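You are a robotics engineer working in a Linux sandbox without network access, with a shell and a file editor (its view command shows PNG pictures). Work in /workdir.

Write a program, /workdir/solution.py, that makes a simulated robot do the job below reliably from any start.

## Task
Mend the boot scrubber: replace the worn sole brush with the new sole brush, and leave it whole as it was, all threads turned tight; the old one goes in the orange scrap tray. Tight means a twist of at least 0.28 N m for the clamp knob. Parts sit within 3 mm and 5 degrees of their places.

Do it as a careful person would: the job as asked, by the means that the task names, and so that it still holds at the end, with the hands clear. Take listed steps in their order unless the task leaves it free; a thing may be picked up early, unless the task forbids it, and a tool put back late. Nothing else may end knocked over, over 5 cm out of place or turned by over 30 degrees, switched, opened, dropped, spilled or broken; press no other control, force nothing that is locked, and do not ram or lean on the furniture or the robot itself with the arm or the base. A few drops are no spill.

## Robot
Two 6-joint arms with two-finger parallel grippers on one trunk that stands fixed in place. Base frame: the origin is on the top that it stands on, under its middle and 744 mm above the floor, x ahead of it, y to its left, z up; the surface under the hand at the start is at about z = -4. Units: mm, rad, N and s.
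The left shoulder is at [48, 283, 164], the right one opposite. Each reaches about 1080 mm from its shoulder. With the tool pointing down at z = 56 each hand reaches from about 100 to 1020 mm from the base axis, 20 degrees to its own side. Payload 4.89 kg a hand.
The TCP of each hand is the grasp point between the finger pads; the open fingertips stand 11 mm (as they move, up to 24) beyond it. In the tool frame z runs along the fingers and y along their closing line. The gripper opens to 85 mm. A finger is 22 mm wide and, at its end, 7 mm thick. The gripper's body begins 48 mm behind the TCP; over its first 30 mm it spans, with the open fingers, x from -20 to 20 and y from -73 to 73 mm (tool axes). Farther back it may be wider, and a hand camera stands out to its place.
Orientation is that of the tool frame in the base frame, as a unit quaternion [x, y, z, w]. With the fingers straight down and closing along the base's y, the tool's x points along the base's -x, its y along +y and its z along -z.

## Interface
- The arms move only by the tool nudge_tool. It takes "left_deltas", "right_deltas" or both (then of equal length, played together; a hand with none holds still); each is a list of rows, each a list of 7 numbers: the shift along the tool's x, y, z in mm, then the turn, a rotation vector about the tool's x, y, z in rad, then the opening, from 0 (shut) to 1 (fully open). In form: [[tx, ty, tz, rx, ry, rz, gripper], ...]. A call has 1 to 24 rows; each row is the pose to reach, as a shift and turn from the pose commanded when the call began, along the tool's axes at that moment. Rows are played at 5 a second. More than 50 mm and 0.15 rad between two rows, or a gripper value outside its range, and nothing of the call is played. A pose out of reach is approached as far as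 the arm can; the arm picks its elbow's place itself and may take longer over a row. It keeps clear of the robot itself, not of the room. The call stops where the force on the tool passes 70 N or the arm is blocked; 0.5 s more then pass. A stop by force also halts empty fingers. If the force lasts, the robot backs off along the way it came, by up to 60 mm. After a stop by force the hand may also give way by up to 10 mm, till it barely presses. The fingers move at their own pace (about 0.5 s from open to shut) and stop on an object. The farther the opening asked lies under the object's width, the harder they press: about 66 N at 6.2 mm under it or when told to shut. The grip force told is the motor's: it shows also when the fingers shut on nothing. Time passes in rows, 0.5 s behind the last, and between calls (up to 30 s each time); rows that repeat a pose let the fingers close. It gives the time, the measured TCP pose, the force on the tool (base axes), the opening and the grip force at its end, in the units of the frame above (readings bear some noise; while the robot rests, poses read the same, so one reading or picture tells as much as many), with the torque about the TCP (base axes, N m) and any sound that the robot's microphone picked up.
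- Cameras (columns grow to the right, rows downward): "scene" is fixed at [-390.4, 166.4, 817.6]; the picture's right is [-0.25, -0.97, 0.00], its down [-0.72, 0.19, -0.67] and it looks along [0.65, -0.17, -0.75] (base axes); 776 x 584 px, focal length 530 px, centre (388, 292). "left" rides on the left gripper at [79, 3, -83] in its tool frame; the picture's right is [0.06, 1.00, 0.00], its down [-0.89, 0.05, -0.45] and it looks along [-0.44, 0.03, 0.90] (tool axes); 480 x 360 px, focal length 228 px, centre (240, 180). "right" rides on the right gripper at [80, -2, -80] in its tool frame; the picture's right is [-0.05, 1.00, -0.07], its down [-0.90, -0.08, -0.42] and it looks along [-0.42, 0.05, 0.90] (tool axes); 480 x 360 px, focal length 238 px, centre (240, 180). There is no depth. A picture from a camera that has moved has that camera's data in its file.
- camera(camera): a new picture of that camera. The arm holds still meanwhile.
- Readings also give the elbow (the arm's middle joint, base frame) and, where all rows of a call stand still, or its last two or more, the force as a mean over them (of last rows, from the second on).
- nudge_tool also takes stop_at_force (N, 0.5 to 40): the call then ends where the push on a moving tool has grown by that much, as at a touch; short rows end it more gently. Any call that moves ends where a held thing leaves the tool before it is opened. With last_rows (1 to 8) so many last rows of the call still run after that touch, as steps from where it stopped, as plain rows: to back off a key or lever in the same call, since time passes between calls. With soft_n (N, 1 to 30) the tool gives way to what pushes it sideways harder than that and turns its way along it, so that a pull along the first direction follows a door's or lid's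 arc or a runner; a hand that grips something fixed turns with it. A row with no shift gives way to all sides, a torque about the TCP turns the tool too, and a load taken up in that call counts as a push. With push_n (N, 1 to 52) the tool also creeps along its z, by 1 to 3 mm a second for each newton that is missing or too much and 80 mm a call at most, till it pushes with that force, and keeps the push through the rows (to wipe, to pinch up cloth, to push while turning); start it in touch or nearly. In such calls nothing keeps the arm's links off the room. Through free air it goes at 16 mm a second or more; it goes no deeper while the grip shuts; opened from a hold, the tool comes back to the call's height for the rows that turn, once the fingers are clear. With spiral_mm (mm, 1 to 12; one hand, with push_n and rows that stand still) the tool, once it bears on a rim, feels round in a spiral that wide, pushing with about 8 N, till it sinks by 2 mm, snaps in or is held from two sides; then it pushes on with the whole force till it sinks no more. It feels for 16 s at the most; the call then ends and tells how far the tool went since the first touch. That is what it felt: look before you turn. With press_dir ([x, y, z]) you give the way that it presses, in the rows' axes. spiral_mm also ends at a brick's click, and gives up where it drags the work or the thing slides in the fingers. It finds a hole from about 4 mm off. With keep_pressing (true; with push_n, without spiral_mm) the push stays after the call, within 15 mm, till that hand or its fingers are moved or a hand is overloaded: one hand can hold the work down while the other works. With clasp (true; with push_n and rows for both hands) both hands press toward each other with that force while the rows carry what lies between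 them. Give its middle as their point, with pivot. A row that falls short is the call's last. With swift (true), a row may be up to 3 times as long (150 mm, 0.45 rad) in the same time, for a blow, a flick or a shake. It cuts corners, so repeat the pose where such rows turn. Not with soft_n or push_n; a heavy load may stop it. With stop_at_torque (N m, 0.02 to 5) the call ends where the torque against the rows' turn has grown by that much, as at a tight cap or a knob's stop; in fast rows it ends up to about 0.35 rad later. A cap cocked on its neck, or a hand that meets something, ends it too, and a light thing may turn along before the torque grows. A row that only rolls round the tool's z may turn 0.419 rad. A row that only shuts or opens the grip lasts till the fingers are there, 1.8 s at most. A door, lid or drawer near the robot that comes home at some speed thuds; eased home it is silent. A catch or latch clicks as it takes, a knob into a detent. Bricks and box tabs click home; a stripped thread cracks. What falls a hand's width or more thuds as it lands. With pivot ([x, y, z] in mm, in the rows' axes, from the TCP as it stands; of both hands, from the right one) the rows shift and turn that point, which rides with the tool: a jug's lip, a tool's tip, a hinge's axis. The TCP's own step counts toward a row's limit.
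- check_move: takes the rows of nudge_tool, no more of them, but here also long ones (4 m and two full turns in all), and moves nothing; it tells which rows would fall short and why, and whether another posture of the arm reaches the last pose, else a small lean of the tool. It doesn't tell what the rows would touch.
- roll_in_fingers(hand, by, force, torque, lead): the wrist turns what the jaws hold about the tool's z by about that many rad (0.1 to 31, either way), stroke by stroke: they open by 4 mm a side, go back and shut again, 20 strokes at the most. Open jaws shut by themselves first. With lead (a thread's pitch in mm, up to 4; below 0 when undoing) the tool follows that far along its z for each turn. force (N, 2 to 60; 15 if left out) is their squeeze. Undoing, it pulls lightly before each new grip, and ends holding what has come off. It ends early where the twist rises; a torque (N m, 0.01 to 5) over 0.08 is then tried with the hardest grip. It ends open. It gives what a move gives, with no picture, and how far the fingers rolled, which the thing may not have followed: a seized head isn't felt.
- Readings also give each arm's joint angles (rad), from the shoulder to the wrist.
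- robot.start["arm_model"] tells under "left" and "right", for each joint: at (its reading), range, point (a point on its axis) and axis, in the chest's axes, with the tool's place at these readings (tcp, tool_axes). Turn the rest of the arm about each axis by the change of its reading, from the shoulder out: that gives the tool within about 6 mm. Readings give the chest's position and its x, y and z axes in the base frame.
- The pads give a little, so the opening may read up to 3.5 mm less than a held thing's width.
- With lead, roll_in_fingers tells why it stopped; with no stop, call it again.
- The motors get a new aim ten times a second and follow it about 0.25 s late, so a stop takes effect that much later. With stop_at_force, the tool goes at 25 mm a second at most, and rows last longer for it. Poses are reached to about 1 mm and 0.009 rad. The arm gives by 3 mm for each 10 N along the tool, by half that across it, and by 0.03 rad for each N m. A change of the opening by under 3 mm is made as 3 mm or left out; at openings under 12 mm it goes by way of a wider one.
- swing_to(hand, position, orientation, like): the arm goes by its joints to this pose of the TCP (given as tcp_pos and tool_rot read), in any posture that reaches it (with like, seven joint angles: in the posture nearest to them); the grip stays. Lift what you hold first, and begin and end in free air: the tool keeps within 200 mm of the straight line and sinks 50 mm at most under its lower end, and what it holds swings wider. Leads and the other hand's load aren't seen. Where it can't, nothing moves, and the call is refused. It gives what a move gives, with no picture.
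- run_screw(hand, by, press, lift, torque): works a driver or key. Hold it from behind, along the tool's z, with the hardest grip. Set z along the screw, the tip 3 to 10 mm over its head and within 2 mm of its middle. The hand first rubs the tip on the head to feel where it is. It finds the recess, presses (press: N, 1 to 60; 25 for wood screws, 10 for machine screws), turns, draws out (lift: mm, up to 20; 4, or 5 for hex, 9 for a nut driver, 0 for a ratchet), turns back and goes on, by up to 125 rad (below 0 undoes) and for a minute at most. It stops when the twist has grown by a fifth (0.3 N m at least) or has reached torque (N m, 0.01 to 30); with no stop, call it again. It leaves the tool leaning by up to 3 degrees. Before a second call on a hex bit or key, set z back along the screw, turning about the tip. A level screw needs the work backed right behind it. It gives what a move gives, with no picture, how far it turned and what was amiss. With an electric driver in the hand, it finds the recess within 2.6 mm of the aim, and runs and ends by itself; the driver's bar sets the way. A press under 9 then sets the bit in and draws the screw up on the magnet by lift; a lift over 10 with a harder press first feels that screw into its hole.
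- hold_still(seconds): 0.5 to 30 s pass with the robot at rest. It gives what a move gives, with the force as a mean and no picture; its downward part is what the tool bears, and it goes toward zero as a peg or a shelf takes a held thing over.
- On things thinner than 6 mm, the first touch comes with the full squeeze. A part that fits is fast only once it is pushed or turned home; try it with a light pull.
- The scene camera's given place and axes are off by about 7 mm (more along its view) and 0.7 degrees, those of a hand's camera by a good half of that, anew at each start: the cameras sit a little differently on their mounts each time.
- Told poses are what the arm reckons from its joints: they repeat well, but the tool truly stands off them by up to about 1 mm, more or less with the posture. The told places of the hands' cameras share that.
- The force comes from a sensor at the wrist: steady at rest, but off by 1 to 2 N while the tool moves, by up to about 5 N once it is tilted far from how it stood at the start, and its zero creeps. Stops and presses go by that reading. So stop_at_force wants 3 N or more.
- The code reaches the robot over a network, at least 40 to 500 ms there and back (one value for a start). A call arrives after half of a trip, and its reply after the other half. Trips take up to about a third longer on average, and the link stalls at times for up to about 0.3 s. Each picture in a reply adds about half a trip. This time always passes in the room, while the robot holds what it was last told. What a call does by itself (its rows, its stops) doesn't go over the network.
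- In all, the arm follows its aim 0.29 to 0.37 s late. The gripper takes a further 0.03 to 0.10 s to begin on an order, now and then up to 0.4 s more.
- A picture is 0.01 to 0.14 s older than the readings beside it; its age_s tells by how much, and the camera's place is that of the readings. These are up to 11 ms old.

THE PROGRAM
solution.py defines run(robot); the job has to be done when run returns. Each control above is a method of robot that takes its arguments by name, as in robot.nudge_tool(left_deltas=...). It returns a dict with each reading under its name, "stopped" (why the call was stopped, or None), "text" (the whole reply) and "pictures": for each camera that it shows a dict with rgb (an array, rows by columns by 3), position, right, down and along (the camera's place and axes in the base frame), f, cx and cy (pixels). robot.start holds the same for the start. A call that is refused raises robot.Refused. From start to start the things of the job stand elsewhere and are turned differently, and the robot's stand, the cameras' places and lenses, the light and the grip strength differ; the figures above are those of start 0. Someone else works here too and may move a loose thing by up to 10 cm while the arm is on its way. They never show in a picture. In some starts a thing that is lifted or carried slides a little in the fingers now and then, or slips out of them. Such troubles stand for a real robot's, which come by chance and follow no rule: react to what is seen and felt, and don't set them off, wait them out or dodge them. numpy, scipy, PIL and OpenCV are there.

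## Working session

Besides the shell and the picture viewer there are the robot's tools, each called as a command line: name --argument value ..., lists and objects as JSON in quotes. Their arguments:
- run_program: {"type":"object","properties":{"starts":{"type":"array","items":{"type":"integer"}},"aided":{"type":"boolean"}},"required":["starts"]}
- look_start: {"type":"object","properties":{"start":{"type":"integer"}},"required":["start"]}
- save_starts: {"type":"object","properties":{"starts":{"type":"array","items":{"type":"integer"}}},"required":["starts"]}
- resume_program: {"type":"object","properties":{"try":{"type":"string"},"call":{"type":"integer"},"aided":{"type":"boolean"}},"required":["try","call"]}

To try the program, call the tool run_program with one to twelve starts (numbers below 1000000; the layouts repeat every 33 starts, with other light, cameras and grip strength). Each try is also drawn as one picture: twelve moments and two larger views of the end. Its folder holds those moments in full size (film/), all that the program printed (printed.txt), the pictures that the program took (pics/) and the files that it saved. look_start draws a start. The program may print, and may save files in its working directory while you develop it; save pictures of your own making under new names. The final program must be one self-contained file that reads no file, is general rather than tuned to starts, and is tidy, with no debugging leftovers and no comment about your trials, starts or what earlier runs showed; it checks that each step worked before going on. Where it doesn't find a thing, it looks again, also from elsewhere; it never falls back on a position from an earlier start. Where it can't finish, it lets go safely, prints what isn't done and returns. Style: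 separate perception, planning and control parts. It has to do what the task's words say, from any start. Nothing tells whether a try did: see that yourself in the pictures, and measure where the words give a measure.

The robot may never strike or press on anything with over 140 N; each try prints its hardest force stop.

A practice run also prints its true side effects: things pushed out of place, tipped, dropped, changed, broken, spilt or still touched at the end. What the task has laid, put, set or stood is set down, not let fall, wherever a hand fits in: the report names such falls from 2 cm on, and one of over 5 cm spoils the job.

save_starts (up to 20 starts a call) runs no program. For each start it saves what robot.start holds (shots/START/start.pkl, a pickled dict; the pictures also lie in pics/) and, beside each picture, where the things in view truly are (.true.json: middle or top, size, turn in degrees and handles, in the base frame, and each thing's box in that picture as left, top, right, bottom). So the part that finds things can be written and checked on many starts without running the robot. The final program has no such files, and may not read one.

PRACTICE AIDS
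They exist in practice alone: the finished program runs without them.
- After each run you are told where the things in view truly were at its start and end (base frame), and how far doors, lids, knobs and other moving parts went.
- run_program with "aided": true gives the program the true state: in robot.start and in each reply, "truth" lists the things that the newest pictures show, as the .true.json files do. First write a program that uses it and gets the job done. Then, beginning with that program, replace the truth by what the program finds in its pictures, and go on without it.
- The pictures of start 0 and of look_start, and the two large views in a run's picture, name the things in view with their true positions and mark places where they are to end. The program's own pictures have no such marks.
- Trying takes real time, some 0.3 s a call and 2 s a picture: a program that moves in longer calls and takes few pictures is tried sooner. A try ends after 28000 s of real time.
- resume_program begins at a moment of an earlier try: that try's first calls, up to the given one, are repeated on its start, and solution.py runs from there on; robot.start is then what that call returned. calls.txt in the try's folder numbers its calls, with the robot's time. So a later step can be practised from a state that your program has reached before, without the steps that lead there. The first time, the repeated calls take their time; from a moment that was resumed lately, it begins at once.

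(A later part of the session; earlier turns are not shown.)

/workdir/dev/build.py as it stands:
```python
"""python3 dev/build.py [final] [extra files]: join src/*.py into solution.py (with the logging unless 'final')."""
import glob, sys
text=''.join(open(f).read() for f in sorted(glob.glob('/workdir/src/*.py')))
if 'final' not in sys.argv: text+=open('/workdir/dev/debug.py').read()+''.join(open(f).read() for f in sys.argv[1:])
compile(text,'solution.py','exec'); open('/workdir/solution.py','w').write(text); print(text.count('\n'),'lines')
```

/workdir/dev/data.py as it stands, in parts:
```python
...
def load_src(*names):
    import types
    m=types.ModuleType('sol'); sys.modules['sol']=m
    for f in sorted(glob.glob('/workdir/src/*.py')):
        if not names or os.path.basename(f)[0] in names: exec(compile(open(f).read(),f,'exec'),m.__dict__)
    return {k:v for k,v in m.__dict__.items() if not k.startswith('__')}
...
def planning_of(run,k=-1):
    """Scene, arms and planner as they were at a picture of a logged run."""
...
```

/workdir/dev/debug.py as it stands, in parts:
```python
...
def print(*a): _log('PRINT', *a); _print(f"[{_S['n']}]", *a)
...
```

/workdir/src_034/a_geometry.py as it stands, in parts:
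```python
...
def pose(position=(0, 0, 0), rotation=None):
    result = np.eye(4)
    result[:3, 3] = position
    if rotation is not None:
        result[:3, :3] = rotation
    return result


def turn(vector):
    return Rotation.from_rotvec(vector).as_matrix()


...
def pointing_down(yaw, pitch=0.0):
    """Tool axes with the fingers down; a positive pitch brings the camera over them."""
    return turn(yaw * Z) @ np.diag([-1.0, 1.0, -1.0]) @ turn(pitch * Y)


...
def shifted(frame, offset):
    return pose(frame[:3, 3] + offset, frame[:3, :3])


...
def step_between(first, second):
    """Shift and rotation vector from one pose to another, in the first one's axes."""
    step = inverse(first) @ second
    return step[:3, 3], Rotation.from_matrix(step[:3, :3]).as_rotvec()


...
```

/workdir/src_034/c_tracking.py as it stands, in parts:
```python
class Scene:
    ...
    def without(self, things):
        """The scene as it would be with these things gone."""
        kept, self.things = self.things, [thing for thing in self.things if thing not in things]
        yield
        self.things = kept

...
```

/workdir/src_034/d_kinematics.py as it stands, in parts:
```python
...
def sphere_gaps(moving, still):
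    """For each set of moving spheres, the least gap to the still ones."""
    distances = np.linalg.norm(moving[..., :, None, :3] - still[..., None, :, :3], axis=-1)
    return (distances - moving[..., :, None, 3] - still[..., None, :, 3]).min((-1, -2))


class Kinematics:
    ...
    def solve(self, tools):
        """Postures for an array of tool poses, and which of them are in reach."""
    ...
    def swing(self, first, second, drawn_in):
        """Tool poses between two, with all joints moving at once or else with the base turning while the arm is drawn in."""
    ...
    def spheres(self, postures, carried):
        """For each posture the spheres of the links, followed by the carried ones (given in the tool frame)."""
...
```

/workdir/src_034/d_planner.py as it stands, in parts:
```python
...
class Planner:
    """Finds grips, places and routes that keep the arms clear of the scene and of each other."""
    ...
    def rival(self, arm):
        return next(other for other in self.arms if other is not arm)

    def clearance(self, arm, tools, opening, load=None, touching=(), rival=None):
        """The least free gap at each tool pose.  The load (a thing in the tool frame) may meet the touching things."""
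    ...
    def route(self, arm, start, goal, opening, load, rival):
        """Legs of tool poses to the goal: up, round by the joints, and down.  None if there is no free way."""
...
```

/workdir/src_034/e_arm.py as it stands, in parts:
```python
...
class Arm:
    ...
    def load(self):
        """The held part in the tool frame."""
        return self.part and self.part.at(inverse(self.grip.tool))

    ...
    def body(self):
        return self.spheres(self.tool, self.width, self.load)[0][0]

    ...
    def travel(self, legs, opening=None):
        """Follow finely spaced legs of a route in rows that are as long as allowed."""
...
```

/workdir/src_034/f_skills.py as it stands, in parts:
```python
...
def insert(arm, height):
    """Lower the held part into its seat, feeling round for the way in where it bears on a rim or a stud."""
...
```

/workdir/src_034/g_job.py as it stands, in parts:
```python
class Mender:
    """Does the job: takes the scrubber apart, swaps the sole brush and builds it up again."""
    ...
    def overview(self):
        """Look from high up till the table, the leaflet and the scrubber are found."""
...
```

```bash
cd /workdir && cat src/a_geometry.py src/b_parts.py
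```

```text
"""Mend the boot scrubber: swap its worn sole brush for the new one.

The file has four parts: geometry (shapes of the parts), perception (what the
hand cameras show), planning (reach, clearance, grasps, parking) and control
(moves, skills and the job).  Units are mm, rad and N; poses are 4 x 4 matrices.
"""
import itertools
from contextlib import contextmanager, suppress
from dataclasses import dataclass, field, replace
from functools import cached_property

import cv2
import numpy as np
from numpy.linalg import inv as inverse
from scipy import ndimage
from scipy.spatial.transform import Rotation

# =============================================================================
# Geometry
# =============================================================================

SIDES = ("left", "right")
X, Y, Z = np.eye(3)
FULL_OPENING = 85.0


class Trouble(Exception):
    """A step did not work out."""


class OutOfReach(Trouble):
    """An arm stopped short of where it was sent, to keep clear of the robot itself."""


def pose(position=(0, 0, 0), rotation=None):
    result = np.eye(4)
    result[:3, 3] = position
    if rotation is not None:
        result[:3, :3] = rotation
    return result


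def turn(vector):
    return Rotation.from_rotvec(vector).as_matrix()


def flat_pose(x, y, z, yaw):
    return pose((x, y, z), turn(yaw * Z))


def pointing_down(yaw, pitch=0.0):
    """Tool axes with the fingers down; a positive pitch brings the camera over them."""
    return turn(yaw * Z) @ np.diag([-1.0, 1.0, -1.0]) @ turn(pitch * Y)


def apply(frame, points):
    return np.asarray(points, float) @ frame[:3, :3].T + frame[:3, 3]


def shifted(frame, offset):
    return pose(frame[:3, 3] + offset, frame[:3, :3])


def yaw_of(frame):
    return float(np.arctan2(frame[1, 0], frame[0, 0]))


def tilt_of(frame):
    return float(np.arccos(np.clip(frame[2, 2], -1, 1)))


def step_between(first, second):
    """Shift and rotation vector from one pose to another, in the first one's axes."""
    step = inverse(first) @ second
    return step[:3, 3], Rotation.from_matrix(step[:3, :3]).as_rotvec()


def gap_between(first, second):
    """Distance and angle between two poses."""
    return tuple(float(np.linalg.norm(part)) for part in step_between(first, second))


def coincide(first, second, tolerance=5.0):
    """Whether two poses put the points within 100 mm of them in about the same places."""
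    return np.dot(gap_between(first, second), (1, 100)) < tolerance


def straight_line(first, second, stride, twist=0.13):
    """Evenly spaced poses after the first up to the second."""
    shift, spin = step_between(first, second)
    count = int(max(1, np.ceil(np.linalg.norm(shift) / stride), np.ceil(np.linalg.norm(spin) / twist)))
    return [first @ pose(shift * k / count, turn(spin * k / count)) for k in range(1, count + 1)]


def unit(vectors):
    return vectors / np.maximum(np.linalg.norm(vectors, axis=-1, keepdims=True), 1e-9)


def wrapped(angle, period=2 * np.pi):
    return (angle + period / 2) % period - period / 2


def grid(xs, ys, z):
    return np.stack(np.meshgrid(xs, ys, [float(z)], indexing="ij"), -1)[:, :, 0]


def fingertip_reach(opening):
    """How far the fingertips stand beyond the TCP: they swing outward as they shut."""
    return np.sqrt(57.0 ** 2 - (opening / 2 - 6.2) ** 2) - 33.0


@dataclass
class Solid:
    """A box or, if round, a cylinder about its own z."""
    frame: np.ndarray
    half: np.ndarray
    colour: str = "table"
    round: bool = False

    def placed(self, frame, scale=1.0):
        return replace(self, frame=frame @ pose(self.frame[:3, 3] * scale, self.frame[:3, :3]), half=self.half * scale)

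    def local(self, points):
        return (points - self.frame[:3, 3]) @ self.frame[:3, :3]

    def lattice(self, spacing):
        """Points spread over the surface."""
        axes = [np.linspace(-1, 1, int(np.ceil(2 * h / spacing)) + 1 + self.round) for h in self.half]
        points = np.stack(np.meshgrid(*axes), -1).reshape(-1, 3)
        points = points[np.abs(points).max(1) > 0.999]
        if self.round:
            points[:, :2] /= np.maximum(np.linalg.norm(points[:, :2], axis=1, keepdims=True), 1)
        return apply(self.frame, points * self.half)

    def distance(self, points):
        local = self.local(points)
        excess = np.abs(local) - self.half
        if self.round:
            excess = np.stack([np.hypot(local[..., 0], local[..., 1]) - self.half[0], excess[..., 2]], -1)
        return np.linalg.norm(np.maximum(excess, 0), axis=-1) + np.minimum(excess.max(-1), 0)

    def entry(self, eye, rays):
        """How far along each ray from the eye the solid begins; infinite where the ray misses it."""
        origin, rays = self.local(eye), rays @ self.frame[:3, :3] + 1e-12
        low, high = (-self.half - origin) / rays, (self.half - origin) / rays
        enter, leave = np.minimum(low, high).max(-1), np.maximum(low, high).min(-1)
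        if self.round:
            speed = (rays[..., :2] ** 2).sum(-1)
            middle = -(rays[..., :2] @ origin[:2]) / speed
            chord = np.sqrt(np.maximum(middle ** 2 - (origin[:2] @ origin[:2] - self.half[0] ** 2) / speed, 0))
            enter, leave = np.maximum(enter, middle - chord), np.minimum(leave, middle + chord)
        return np.where((enter < leave) & (enter > 0), enter, np.inf)

    def edges(self, eye, spacing):
        """Points along the edges and the outline as seen from the eye, and the way these run there."""
        points, ways = [], []

        def add_line(middle, axis):
            count = max(1, round(2 * self.half[axis] / spacing))
            way = np.eye(3)[axis]
            points.append(middle + np.outer((np.arange(count) + 0.5) / count * 2 - 1, way * self.half[axis]))
            ways.append(np.tile(way, (count, 1)))

        if self.round:
            radius, (x, y, _) = self.half[0], self.local(eye)
            angles = np.linspace(0, 2 * np.pi, max(8, round(2 * np.pi * radius / spacing)), endpoint=False)
            ring = np.outer(np.cos(angles), X) + np.outer(np.sin(angles), Y)
            for sign in (-1, 1):
                points.append(radius * ring + sign * self.half[2] * Z)
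                ways.append(np.cross(Z, ring))
                if np.hypot(x, y) > radius:
                    angle = np.arctan2(y, x) + sign * np.arccos(radius / np.hypot(x, y))
                    add_line(radius * (np.cos(angle) * X + np.sin(angle) * Y), 2)
        else:
            for axis, first, second in itertools.product(range(3), (-1, 1), (-1, 1)):
                add_line(np.roll([0, first, second], axis) * self.half, axis)
        return apply(self.frame, np.concatenate(points)), np.concatenate(ways) @ self.frame[:3, :3].T


def box(colour, xs, ys, zs):
    """A box from its spans; a single number is a span to both sides."""
    spans = np.array([(-span, span) if np.isscalar(span) else span for span in (xs, ys, zs)], float)
    return Solid(pose(spans.mean(1)), np.abs(spans[:, 1] - spans[:, 0]) / 2, colour)


def cylinder(colour, x, y, radius, zs):
    return replace(box(colour, (x - radius, x + radius), (y - radius, y + radius), zs), round=True)


def mirrored(solids, axis):
    """The solids together with their mirror images."""
    return solids + [replace(solid, frame=pose(solid.frame[:3, 3] * (1 - 2 * axis))) for solid in solids]


def gripper_solids(opening):
    """The fingers, their links and the gripper's body, in the tool frame."""
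    tip, half = fingertip_reach(opening), opening / 2
    return mirrored([box("black", 11, (half, half + 1), (tip - 39, tip - 2)),
                     box("robot", 11, (half + 1, half + 7.5), (tip - 39, tip - 3)),
                     box("robot", 7, (half + 7, half + 13.5), (tip - 45, tip - 5)),
                     box("robot", 19, (half - 1, half + 19), (-80, tip - 43)),
                     box("robot", 13, (half + 18, half / 2 + 51), (-95, tip - 52)),
                     box("robot", 33, (0, 42), (-140, -66))], Y)


# The things at their nominal size, each with its origin at its foot.
STUD_X, STUD_TOP, THREAD_LENGTH = 105.0, 127.5, 7.0
POCKET_FLOOR, FRAME_SEAT, BLOCK_SEAT, KNOB_SEAT = 12.0, 26.5, 29.5, 109.5
SHAPES = {
    "base": [box("green", 145, 78, (0, POCKET_FLOOR))] + mirrored(
        mirrored([box("green", (50, 86), (27, 62), (POCKET_FLOOR, FRAME_SEAT))], Y)
        + [box("green", (86, 122), 62, (POCKET_FLOOR, FRAME_SEAT)),
           cylinder("steel", STUD_X, 0, 4, (FRAME_SEAT, STUD_TOP))], X),
    "worn brush": [box("worn", 85, 25.7, (0, 14.3)), box("bristle", 64, 23, (14.3, 31))],
    "new brush": [box("wood", 85, 26, (0, 14.3)), box("red", 61, 18.5, (14.3, 38))],
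    "frame": [box("steel", 65, (-70.2, -67), (3, 34))] + mirrored([box("steel", 68, (24.6, 70.2), (0, 3))], Y) + mirrored(
        [box("steel", (68, 128), 70.2, (0, 3)), box("steel", (125, 128), 61, (3, 23)),
         cylinder("black", STUD_X, 0, 4.3, (-0.05, 3.05))], X),
    "side brush": [box("wood", 19, 60, (0, 80)), box("bristle", (19, 54.5), 53.5, (30, 62)),
                   cylinder("black", 0, 0, 4.2, (-0.05, 80.05))],
    "knob": [cylinder("grey", 0, 0, 16.4, (9, 24)), cylinder("brass", 0, 0, 12, (0, 9)),
             cylinder("black", 0, 0, 3.7, (-0.05, 24.05))]
    + [cylinder("grey", 13.4 * np.cos(angle), 13.4 * np.sin(angle), 6, (9, 24)) for angle in np.arange(6) * np.pi / 3],
    "tray": [box("orange", 52, 111.5, (0, 4))]
    + mirrored([box("orange", (50, 55), 111, (26, 36)), box("orange", (50, 52), 111.5, (3, 26))], X)
    + mirrored([box("orange", 50, (109.5, 116), (26, 36)), box("orange", 52, (109.5, 111.5), (3, 26))], Y),
    "leaflet": [box("paper", 210, (0, 2), (0, 306)).placed(pose(rotation=turn(-np.pi / 6 * X))),
                box("paper", 210, (0, 193), (0, 2))],
    "mast": [cylinder("robot", 0, 0, 55, (-10, 45)), cylinder("robot", 0, 0, 44, (45, 86)),
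             box("robot", (-132, 74), 27, (86, 105)),
             cylinder("robot", 0, 0, 22, (0, 900)).placed(pose((-4, 0, 104), turn(-0.24 * Y)))]
    + mirrored([box("robot", (-46, 166), (314, 526), (-14, -12))], Y),
    "fingers": gripper_solids(FULL_OPENING),
}
SYMMETRY = {"knob": 6, "worn brush": 2, "new brush": 2, "tray": 2}

# What sits where on the base, from the bottom up.
SEATS = [("worn brush", flat_pose(0, 0, POCKET_FLOOR, 0)), ("frame", flat_pose(0, 0, FRAME_SEAT, 0)),
         ("side brush", flat_pose(-STUD_X, 0, BLOCK_SEAT, 0)), ("side brush", flat_pose(STUD_X, 0, BLOCK_SEAT, np.pi)),
         ("knob", flat_pose(-STUD_X, 0, KNOB_SEAT, 0)), ("knob", flat_pose(STUD_X, 0, KNOB_SEAT, 0))]
SHAPES["scrubber"] = SHAPES["base"][:1] + [solid.placed(seat) for kind, seat in SEATS for solid in SHAPES[kind]
                                           if solid.half[:2].max() > 15]


@dataclass(eq=False)
class Thing:
    kind: str
    frame: np.ndarray
    scale: float = 1.0
    seat: np.ndarray = None
    stretch: float = 0.0

    def solids(self):
        return [solid.placed(self.frame, self.scale * (1 + self.stretch * Y)) for solid in SHAPES[self.kind]]

    def gaps(self, spheres, enough=30.0):
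        """The gap to each sphere; gaps that are wide enough are not worked out."""
        solids, gaps = self.solids(), np.full(spheres.shape[:-1], enough)
        radius = max(np.linalg.norm(solid.frame[:3, 3] - self.frame[:3, 3]) + np.linalg.norm(solid.half) for solid in solids)
        near = np.linalg.norm(spheres[..., :3] - self.frame[:3, 3], axis=-1) - spheres[..., 3] < radius + enough
        if near.any():
            gaps[near] = np.min([solid.distance(spheres[near][:, :3]) for solid in solids], 0) - spheres[near][:, 3]
        return np.minimum(gaps, enough)

    def points(self, spacing):
        return np.concatenate([solid.lattice(spacing) for solid in self.solids()])

    def hull_points(self):
        return np.concatenate([solid.lattice(18) for solid in self.solids() if solid.half[:2].max() > 10])

    @property
    def middle(self):
        corners = self.at(np.eye(4)).points(1e3)
        return apply(self.frame, (corners.min(0) + corners.max(0)) / 2)

    @property
    def bottom(self):
        return self.points(1e3)[:, 2].min()

    def at(self, frame):
        return replace(self, frame=frame)

    def alike(self):
        """The poses in which the thing looks and fits as it does now."""
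        count = SYMMETRY.get(self.kind, 1)
        return [self.frame @ flat_pose(0, 0, 0, 2 * np.pi * k / count) for k in range(count)]

    def like(self, frame):
        """Of those poses, the one that is turned most like this frame."""
        return min(self.alike(), key=lambda own: gap_between(own, frame)[1])

    def turned(self, yaw):
        """The thing turned about the vertical through its middle."""
        return self.at(flat_pose(*self.middle, yaw) @ shifted(self.frame, -self.middle))

    def laid(self, spot, rotation):
        """The thing with these axes, resting on the spot."""
        loose = self.at(pose(rotation=rotation))
        return self.at(pose(spot - np.append(loose.middle[:2], loose.bottom), rotation))
```

```bash
cd /workdir && cat > dev/x_body.py <<'E'


def run(robot):
    m = Mender(robot); scene, views = m.overview(); m.scene, m.planner = scene, Planner(scene, m.arms)
    pl = m.planner; rng = np.random.default_rng(int(abs(scene.base.frame[0, 3]) * 1000)); out = []
    for arm in m.arms:
        other = pl.rival(arm)
        far = max(pl.resting[other], key=lambda r: abs(r[1, 3]) - r[2, 3])
        other.travel(pl.route(other, other.aim, far, 85, None, arm.body()))
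        near = pl.resting[arm][1]
        arm.travel(pl.route(arm, arm.aim, near, 85, None, other.body()), 45)
        base = arm.kinematics.base; n = 0
        with scene.without([t for t in scene.things if t.kind != 'mast']):
            while n < 350:
                r, b = rng.uniform(120, 520), arm.kinematics.sign * rng.uniform(-2.2, 1.6)
                tilt = rng.uniform(0, 1.3) * (rng.random() < 0.85); a = rng.uniform(0, 6.3)
                goal = pose((base[0] + r * np.cos(b), base[1] + r * np.sin(b), rng.uniform(20, 200)), turn(tilt * np.array([np.cos(a), np.sin(a), 0])) @ pointing_down(rng.uniform(0, 6.3)))
                if pl.clearance(arm, [goal], 45).min() < -12: continue
                legs = [arm.kinematics.swing(arm.aim, shifted(goal, 160 * Z), False)]
                if pl.clearance(arm, legs[0], 45).min() < -12: continue
                sw = legs[0]; tools = [sw[k] for k in np.linspace(0, len(sw) - 1, 15).round().astype(int)[1:]] + [shifted(goal, h * Z) for h in range(140, -1, -20)]
                rows = [np.concatenate([*step_between(arm.aim, t), [45 / 85]]).tolist() for t in tools]
                try: text = robot.check_move(**{arm.side + '_deltas': rows})['text']
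                except robot.Refused as e: text = 'REFUSED ' + str(e)
                out.append((arm.side, np.array(tools), text, other.tool)); n += 1
    _pk.dump(out, open('body.pkl', 'wb'))
E
python3 dev/build.py dev/x_body.py
```

```text
2028 lines
```

run_program --starts '[0,1,2,5]' --aided true

```text
start 0: the program ran to its end; ended at 275 s after 711 calls; force stops 0; side effects: none; picture: runs/035_start0/film.png
truly, at the start (base frame, mm): scrubber base middle [255.0, 18.0, 63.0], turned -58.0 degrees; new sole brush middle [147.0, -257.0, 17.0], turned 77.0 degrees; scraper frame middle [255.0, 18.0, 42.0], turned -58.0 degrees; side brush middle [207.0, 97.0, 70.0], turned -58.0 degrees; side brush middle [304.0, -61.0, 70.0], turned 122.0 degrees; clamp knob middle [197.0, 113.0, 127.0], turned -128.0 degrees; clamp knob middle [314.0, -77.0, 125.0], turned -58.0 degrees; worn sole brush middle [255.0, 18.0, 30.0], turned -58.0 degrees; orange scrap tray top [3.0, 194.0, 0.0], turned -61.0 degrees; scrubber leaflet middle [476.0, 67.0, 123.0], turned -58.0 degrees
truly, at the end (base frame, mm): scrubber base middle [255.0, 18.0, 63.0], turned -58.0 degrees; new sole brush middle [147.0, -257.0, 17.0], turned 77.0 degrees; scraper frame middle [255.0, 18.0, 42.0], turned -58.0 degrees; side brush middle [207.0, 97.0, 70.0], turned -58.0 degrees; side brush middle [304.0, -61.0, 70.0], turned 122.0 degrees; clamp knob middle [197.0, 113.0, 127.0], turned -128.0 degrees; clamp knob middle [314.0, -77.0, 125.0], turned -58.0 degrees; worn sole brush middle [255.0, 18.0, 30.0], turned -58.0 degrees; orange scrap tray top [3.0, 194.0, 0.0], turned -61.0 degrees; scrubber leaflet middle [476.0, 67.0, 123.0], turned -58.0 degrees

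start 1: the program ran to its end; ended at 126 s after 711 calls; force stops 0; side effects: none; picture: runs/035_start1/film.png
truly, at the start (base frame, mm): scrubber base middle [283.0, -62.0, 63.0], turned -105.0 degrees; new sole brush middle [320.0, -336.0, 17.0], turned -8.0 degrees; scraper frame middle [283.0, -62.0, 42.0], turned -105.0 degrees; side brush middle [306.0, 27.0, 69.0], turned -105.0 degrees; side brush middle [260.0, -150.0, 69.0], turned 75.0 degrees; clamp knob middle [311.0, 45.0, 125.0], turned 71.0 degrees; clamp knob middle [255.0, -169.0, 125.0], turned 100.0 degrees; worn sole brush middle [283.0, -62.0, 30.0], turned -105.0 degrees; orange scrap tray top [468.0, 198.0, 0.0], turned -92.0 degrees; scrubber leaflet middle [617.0, -165.0, 135.0], turned -94.0 degrees; scrap tray middle [468.0, 198.0, 13.0], turned -92.0 degrees
truly, at the end (base frame, mm): scrubber base middle [283.0, -62.0, 63.0], turned -105.0 degrees; new sole brush middle [320.0, -336.0, 17.0], turned -8.0 degrees; scraper frame middle [283.0, -62.0, 42.0], turned -105.0 degrees; side brush middle [306.0, 27.0, 69.0], turned -105.0 degrees; side brush middle [260.0, -150.0, 69.0], turned 75.0 degrees; clamp knob middle [311.0, 45.0, 125.0], turned 71.0 degrees; clamp knob middle [255.0, -169.0, 125.0], turned 100.0 degrees; worn sole brush middle [283.0, -62.0, 30.0], turned -105.0 degrees; orange scrap tray top [468.0, 198.0, 0.0], turned -92.0 degrees

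start 2: the program ran to its end; ended at 106 s after 711 calls; force stops 0; side effects: none; picture: runs/035_start2/film.png
truly, at the start (base frame, mm): scrubber base middle [252.0, -19.0, 58.0], turned -79.0 degrees; new sole brush middle [362.0, -215.0, 17.0], turned -161.0 degrees; scraper frame middle [252.0, -19.0, 39.0], turned -79.0 degrees; side brush middle [237.0, 61.0, 64.0], turned -79.0 degrees; side brush middle [268.0, -99.0, 64.0], turned 101.0 degrees; clamp knob middle [233.0, 78.0, 113.0], turned -79.0 degrees; clamp knob middle [271.0, -116.0, 113.0], turned -79.0 degrees; worn sole brush middle [252.0, -19.0, 29.0], turned -79.0 degrees; scrubber leaflet middle [528.0, -5.0, 139.0], turned -73.0 degrees
truly, at the end (base frame, mm): scrubber base middle [252.0, -19.0, 58.0], turned -79.0 degrees; new sole brush middle [362.0, -215.0, 17.0], turned -161.0 degrees; scraper frame middle [252.0, -19.0, 39.0], turned -79.0 degrees; side brush middle [237.0, 61.0, 64.0], turned -79.0 degrees; side brush middle [268.0, -99.0, 64.0], turned 101.0 degrees; clamp knob middle [233.0, 78.0, 113.0], turned -79.0 degrees; clamp knob middle [271.0, -116.0, 113.0], turned -79.0 degrees; worn sole brush middle [252.0, -19.0, 29.0], turned -79.0 degrees; orange scrap tray top [272.0, 246.0, 3.0], turned -72.0 degrees; folded t-shirt middle [-67.0, 807.0, 50.0], turned -76.0 degrees; folded t-shirt middle [-66.0, 814.0, 29.0], turned -74.0 degrees; folded t-shirt middle [-77.0, 805.0, 9.0], turned -77.0 degrees; dryer ball middle [123.0, 867.0, 23.0], turned -76.0 degrees

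start 5: the program ran to its end; ended at 128 s after 711 calls; force stops 0; side effects: none; picture: runs/035_start5/film.png
truly, at the start (base frame, mm): scrubber base middle [277.0, -145.0, 58.0], turned -90.0 degrees; new sole brush middle [231.0, -397.0, 14.0], turned -105.0 degrees; scraper frame middle [277.0, -145.0, 38.0], turned -90.0 degrees; side brush middle [277.0, -58.0, 64.0], turned -90.0 degrees; side brush middle [277.0, -233.0, 64.0], turned 90.0 degrees; clamp knob middle [277.0, -39.0, 116.0], turned 28.0 degrees; clamp knob middle [276.0, -251.0, 117.0], turned -116.0 degrees; worn sole brush middle [277.0, -145.0, 26.0], turned -90.0 degrees; orange scrap tray top [269.0, 191.0, -2.0], turned -97.0 degrees; scrubber leaflet middle [610.0, -199.0, 117.0], turned -89.0 degrees
truly, at the end (base frame, mm): scrubber base middle [277.0, -145.0, 58.0], turned -90.0 degrees; new sole brush middle [231.0, -397.0, 14.0], turned -105.0 degrees; scraper frame middle [277.0, -145.0, 38.0], turned -90.0 degrees; side brush middle [277.0, -58.0, 64.0], turned -90.0 degrees; side brush middle [277.0, -233.0, 64.0], turned 90.0 degrees; clamp knob middle [277.0, -39.0, 116.0], turned 28.0 degrees; clamp knob middle [276.0, -251.0, 117.0], turned -116.0 degrees; worn sole brush middle [277.0, -145.0, 26.0], turned -90.0 degrees; orange scrap tray top [269.0, 191.0, -2.0], turned -97.0 degrees; folded t-shirt middle [207.0, 771.0, 45.0], turned -90.0 degrees; folded t-shirt middle [210.0, 778.0, 25.0], turned -89.0 degrees
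```

```bash
cd /workdir && python3 dev/build.py && cat > /tmp/t.py <<'E'
import pickle,glob,re,collections
D=[x for f in sorted(glob.glob('/workdir/runs/035_*/body.pkl')) for x in pickle.load(open(f,'rb'))]
print(len(D))
c=collections.Counter(re.sub(r'(#, )+','',re.sub(r'-?[\d.]+','#',x[2]))[:130] for x in D)
for k,v in c.most_common(20): print(v,k)
print([x[2] for x in D if 'body' in x[2]][:4])
E
python3 /tmp/t.py
```

```text
2002 lines
2800
2303 every row is in reach
199 left hand would fall short: row # (row #: joint # at its end (# is at the shoulder); short by # mm and # rad; another posture of t
192 right hand would fall short: row # (row #: joint # at its end (# is at the shoulder); short by # mm and # rad; another posture of 
29 left hand would fall short: row # (row #: the arm would meet the robot's body; short by # mm and # rad; no clear posture reaches t
21 left hand would fall short: row # (row #: the arm would meet the robot's body; short by # mm and # rad; another posture of the arm
20 right hand would fall short: row # (row #: the arm would meet the robot's body; short by # mm and # rad; no clear posture reaches 
12 right hand would fall short: row # (row #: the arm would meet the robot's body; short by # mm and # rad; another posture of the ar
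8 left hand would fall short: row # (row #: the arm would meet the other arm; short by # mm and # rad; another posture of the arm re
6 right hand would fall short: row # (row #: the arm would meet the other arm; short by # mm and # rad; another posture of the arm r
3 left hand would fall short: row # (row #: joint # at its end (# is at the shoulder); short by # mm and # rad; no clear posture rea
3 right hand would fall short: row # (row #: joint # at its end (# is at the shoulder); short by # mm and # rad; no clear posture re
1 right hand would fall short: row # (row #: the arm can't take that pose from this posture; short by # mm and # rad; another postur
1 right hand would fall short: row # (row #: the arm would meet the other arm; short by # mm and # rad; no clear posture reaches the
1 left hand would fall short: row # (row #: the arm can't take that pose from this posture; short by # mm and # rad; another posture
1 left hand would fall short: row # (row #: the arm would meet the other arm; short by # mm and # rad; no clear posture reaches the 
["left hand would fall short: row 21, 22 (row 21: the arm would meet the robot's body; short by 6.0 mm and 0.0 rad; no clear posture reaches the last pose from here; it does with the tool turned by [-0.262, 0.384, -0.244] rad about the base axes)", "left hand would fall short: row 20, 21, 22 (row 20: the arm would meet the robot's body; short by 16.0 mm and 0.0 rad; no clear posture reaches the last pose from here; it does with the tool turned by [0.052, 0.14, 0.209] rad about the base axes)", "left hand would fall short: row 20, 21, 22 (row 20: the arm would meet the robot's body; short by 11.0 mm and 0.0 rad; no clear posture reaches the last pose from here)", "left hand would fall short: row 22 (row 22: the arm would meet the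 robot's body; short by 20.0 mm and 0.0 rad; no clear posture reaches the last pose from here; it does with the tool turned by [0.192, 0.175, 0.0] rad about the base axes)"]
```

```bash
cd /workdir && cat > dev/t29.py <<'E'
import sys; sys.path.insert(0,'/workdir/dev')
from data import *
import collections
globals().update(load_src()); import sol
np.set_printoptions(precision=2,suppress=True,linewidth=200)
D=[x for f in sorted(glob.glob('/workdir/runs/035_*/body.pkl')) for x in pickle.load(open(f,'rb'))]
sc,arms,pl=planning_of('034_start30',-1); sc.things=[t for t in sc.things if t.kind=='mast']; sc.ground.wall=1e4
A={a.side:a for a in arms}; K=Kinematics
good,bad=[],[]
for side,tools,text,other in D:
    m=re.search(r'\(row (\d+): ([^;]*); short by ([\d.]+) mm and ([\d.]+)',text); n=int(m[1])-1 if m else len(tools)
    good+=[(side,t) for t in tools[max(n-9,0):n]]
    if m: bad.append((side,tools[n],m[2],float(m[3]),float(m[4]),n))
if __name__=='__main__':
  print(collections.Counter(b[2] for b in bad))
  for kind in ("body","joint","posture"):
    B=[b for b in bad if kind in b[2]]; cl=np.array([pl.clearance(A[b[0]],[b[1]],45)[0] for b in B]); print(kind,len(B),(cl>0).sum())
    for b,c in list(x for x in zip(B,cl) if x[1]>0)[:40 if kind=='body' else 14]:
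        s=A[b[0]].spheres(b[1],45)[0][0]
        print(b[0][0],b[2][:7],b[5],b[3],b[4],'cl %.0f'%c,b[1][:3,3].round(),A[b[0]].kinematics.solve(b[1])[0][0],'own %.0f %.0f'%(sphere_gaps(s[K.FOREARM:],s[:K.UPPER_ARM]),sphere_gaps(s[K.LINKS:],s[:K.FOREARM])))
E
python3 dev/t29.py
```

```text
Counter({'joint 6 at its end (1 is at the shoulder)': 397, "the arm would meet the robot's body": 82, 'the arm would meet the other arm': 16, "the arm can't take that pose from this posture": 2})
body 82 31
l the arm 20 6.0 0.0 cl 1 [ 42.  20. 151.] [-0.92 -0.4   2.71  0.46  0.53  0.05] own 65 85
l the arm 13 5.0 0.087 cl 5 [347.  95. 333.] [-1.05 -0.1   2.16  0.26 -1.16  2.45] own 224 15
l the arm 13 4.0 0.035 cl 7 [289.  71. 210.] [-1.2   0.1   2.16 -0.33 -1.14  1.73] own 226 17
l the arm 20 5.0 0.0 cl 1 [ 45.  -9. 147.] [-1.25 -0.14  2.29  0.15  0.07 -2.22] own 194 72
l the arm 20 4.0 0.0 cl 2 [ 18. -34. 215.] [-1.09  0.01  1.92 -0.39  0.49  1.41] own 268 84
l the arm 18 15.0 0.0 cl 2 [23. 60. 82.] [-1.29 -0.13  2.43  0.    0.    0.7 ] own 155 69
l the arm 10 30.0 5.027 cl 30 [182. 551. 329.] [ 0.91 -0.77  2.15 -0.05 -0.51 -0.48] own 151 53
r the arm 19 6.0 0.0 cl 9 [ 194. -868.   97.] [-1.1   0.47  1.97 -0.66 -1.12  1.36] own 260 19
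r the arm 12 4.0 1.414 cl 30 [ 332. -303.  324.] [-0.72 -0.62  2.09 -0.53  0.59  1.95] own 147 86
r the arm 13 35.0 0.07 cl 3 [-82.  54. 319.] [ 1.51  0.51  1.05 -0.95  0.15  1.5 ] own 235 74
r the arm 13 41.0 3.7 cl 19 [-117. -108.  315.] [ 2.29 -0.34  2.42  0.54 -1.02 -1.83] own 158 29
r the arm 12 13.0 0.035 cl 4 [-44. -68. 280.] [ 1.48 -0.36  2.03  0.    0.   -0.79] own 251 69
l the arm 13 13.0 5.672 cl 3 [159. 547. 300.] [ 1.08 -0.93  2.27  0.08 -0.46 -1.77] own 103 55
l the arm 13 4.0 2.426 cl 30 [317. 361. 355.] [ 1.03 -0.43  2.01 -1.03  0.5  -1.5 ] own 117 84
l the arm 20 20.0 0.0 cl 3 [ 58. 291.  59.] [-1.22 -0.06  2.52 -0.85 -0.37  0.84] own 31 31
l the arm 13 20.0 1.78 cl 23 [ 78. -23. 289.] [-1.55  0.3   1.45 -0.79 -0.63  2.03] own 291 50
r the arm 19 5.0 0.0 cl 4 [ 41. -68. 234.] [ 1.46  0.28  1.63 -1.   -0.31 -0.63] own 235 58
r the arm 13 4.0 3.316 cl 18 [ 213. -382.  280.] [ 0.69 -0.47  2.3  -0.91 -0.99 -2.43] own 91 28
r the arm 19 8.0 0.0 cl 2 [ 12. -52. 205.] [ 1.25  0.34  1.65 -1.08  0.11  2.37] own 219 73
r the arm 18 16.0 0.0 cl 3 [ 251. -571.  187.] [-1.35 -1.02  2.57  0.27  0.08 -0.91] own 56 56
r the arm 13 5.0 0.035 cl 7 [ 277. -217.  221.] [ 1.03 -0.24  2.42 -0.29 -1.11 -1.89] own 159 17
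l the arm 12 7.0 4.59 cl 30 [233. 468. 304.] [ 0.58 -0.73  2.14 -0.13 -0.34 -2.19] own 122 59
l the arm 18 8.0 0.0 cl 15 [ 29.  23. 187.] [-1.3  -0.21  2.17  0.    0.    1.84] own 223 69
l the arm 21 9.0 0.0 cl 2 [ 25.  22. 162.] [-1.11 -0.11  2.14 -0.27  0.32  1.94] own 229 79
r the arm 12 9.0 3.107 cl 29 [ 212. -378.  274.] [-0.52 -0.29  2.08 -1.01 -0.09  2.35] own 57 57
r the arm 12 6.0 4.119 cl 30 [ 189. -476.  325.] [-0.43 -0.45  2.03 -0.75 -0.57  2.55] own 110 51
r the arm 11 10.0 3.142 cl 30 [  49. -292.  273.] [ 1.87 -0.56  2.25 -0.68 -0.73 -1.7 ] own 77 45
l the arm 12 9.0 3.962 cl 7 [239. 427. 282.] [ 0.73 -0.83  2.19 -0.13 -0.08 -2.05] own 84 67
l the arm 13 5.0 0.052 cl 5 [458. 671. 269.] [ 0.38  0.19  1.84 -0.57 -1.14 -1.34] own 277 15
r the arm 19 5.0 0.0 cl 4 [-93.  73.  83.] [ 1.51  0.4   1.75 -0.44  0.21  1.35] own 285 76
r the arm 13 13.0 4.294 cl 19 [ 165. -341.  221.] [ 0.52 -0.29  2.24 -0.94 -0.51 -2.43] own 47 47
joint 397 397
l joint 6 10 5.0 1.222 cl 30 [346. 164. 251.] [-0.37 -0.3   2.07 -0.   -0.   -1.99] own 245 69
l joint 6 12 6.0 1.588 cl 30 [212. 298. 233.] [-0.41 -0.74  2.34 -0.08 -0.35 -1.81] own 99 58
l joint 6 11 2.0 0.89 cl 30 [173.  22. 326.] [-0.9  -0.21  1.8  -0.08  0.1  -2.34] own 282 73
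l joint 6 10 5.0 1.501 cl 30 [341. 235. 361.] [-0.1  -0.54  1.96  0.13  0.09 -1.64] own 257 72
l joint 6 10 6.0 1.571 cl 30 [296. 276. 295.] [-0.24 -0.71  2.24  0.23 -0.21 -1.59] own 184 63
l joint 6 11 6.0 1.745 cl 30 [284. 353. 225.] [-0.15 -0.45  2.23 -0.29 -0.43 -1.77] own 133 56
l joint 6 12 4.0 1.466 cl 30 [ 91. 264. 328.] [-0.72 -0.19  1.93 -1.17 -0.15 -2.21] own 75 65
l joint 6 10 4.0 1.623 cl 30 [182. 261. 346.] [-0.18 -0.84  2.04 -0.   -0.   -1.57] own 138 69
l joint 6 13 5.0 1.623 cl 30 [188. 266. 196.] [-0.39 -0.54  2.3  -0.35 -0.17 -1.88] own 79 64
l joint 6 13 9.0 2.147 cl 30 [344. 385. 260.] [ 0.36 -0.6   2.2   0.    0.   -1.04] own 172 69
l joint 6 8 6.0 1.798 cl 30 [288. 288. 351.] [ 0.2  -0.73  2.02  0.02  0.17 -1.25] own 173 75
l joint 6 11 9.0 2.094 cl 30 [319. 378. 248.] [ 0.37 -0.68  2.26 -0.   -0.   -1.1 ] own 142 69
l joint 6 12 2.0 0.89 cl 30 [178. -61. 257.] [-0.65  0.05  1.88 -0.56  0.82 -2.  ] own 273 91
l joint 6 13 2.0 0.75 cl 30 [ 34. 217. 241.] [-0.99 -0.7   2.24 -0.25 -0.   -2.58] own 79 69
posture 2 2
r the arm 9 9.0 2.845 cl 30 [ 136. -279.  321.] [ 1.32 -0.7   2.2  -0.34 -0.79 -2.32] own 130 41
l the arm 12 6.0 2.95 cl 30 [162. 326. 306.] [-0.77 -0.38  2.08 -0.9  -0.61  2.78] own 92 50
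```

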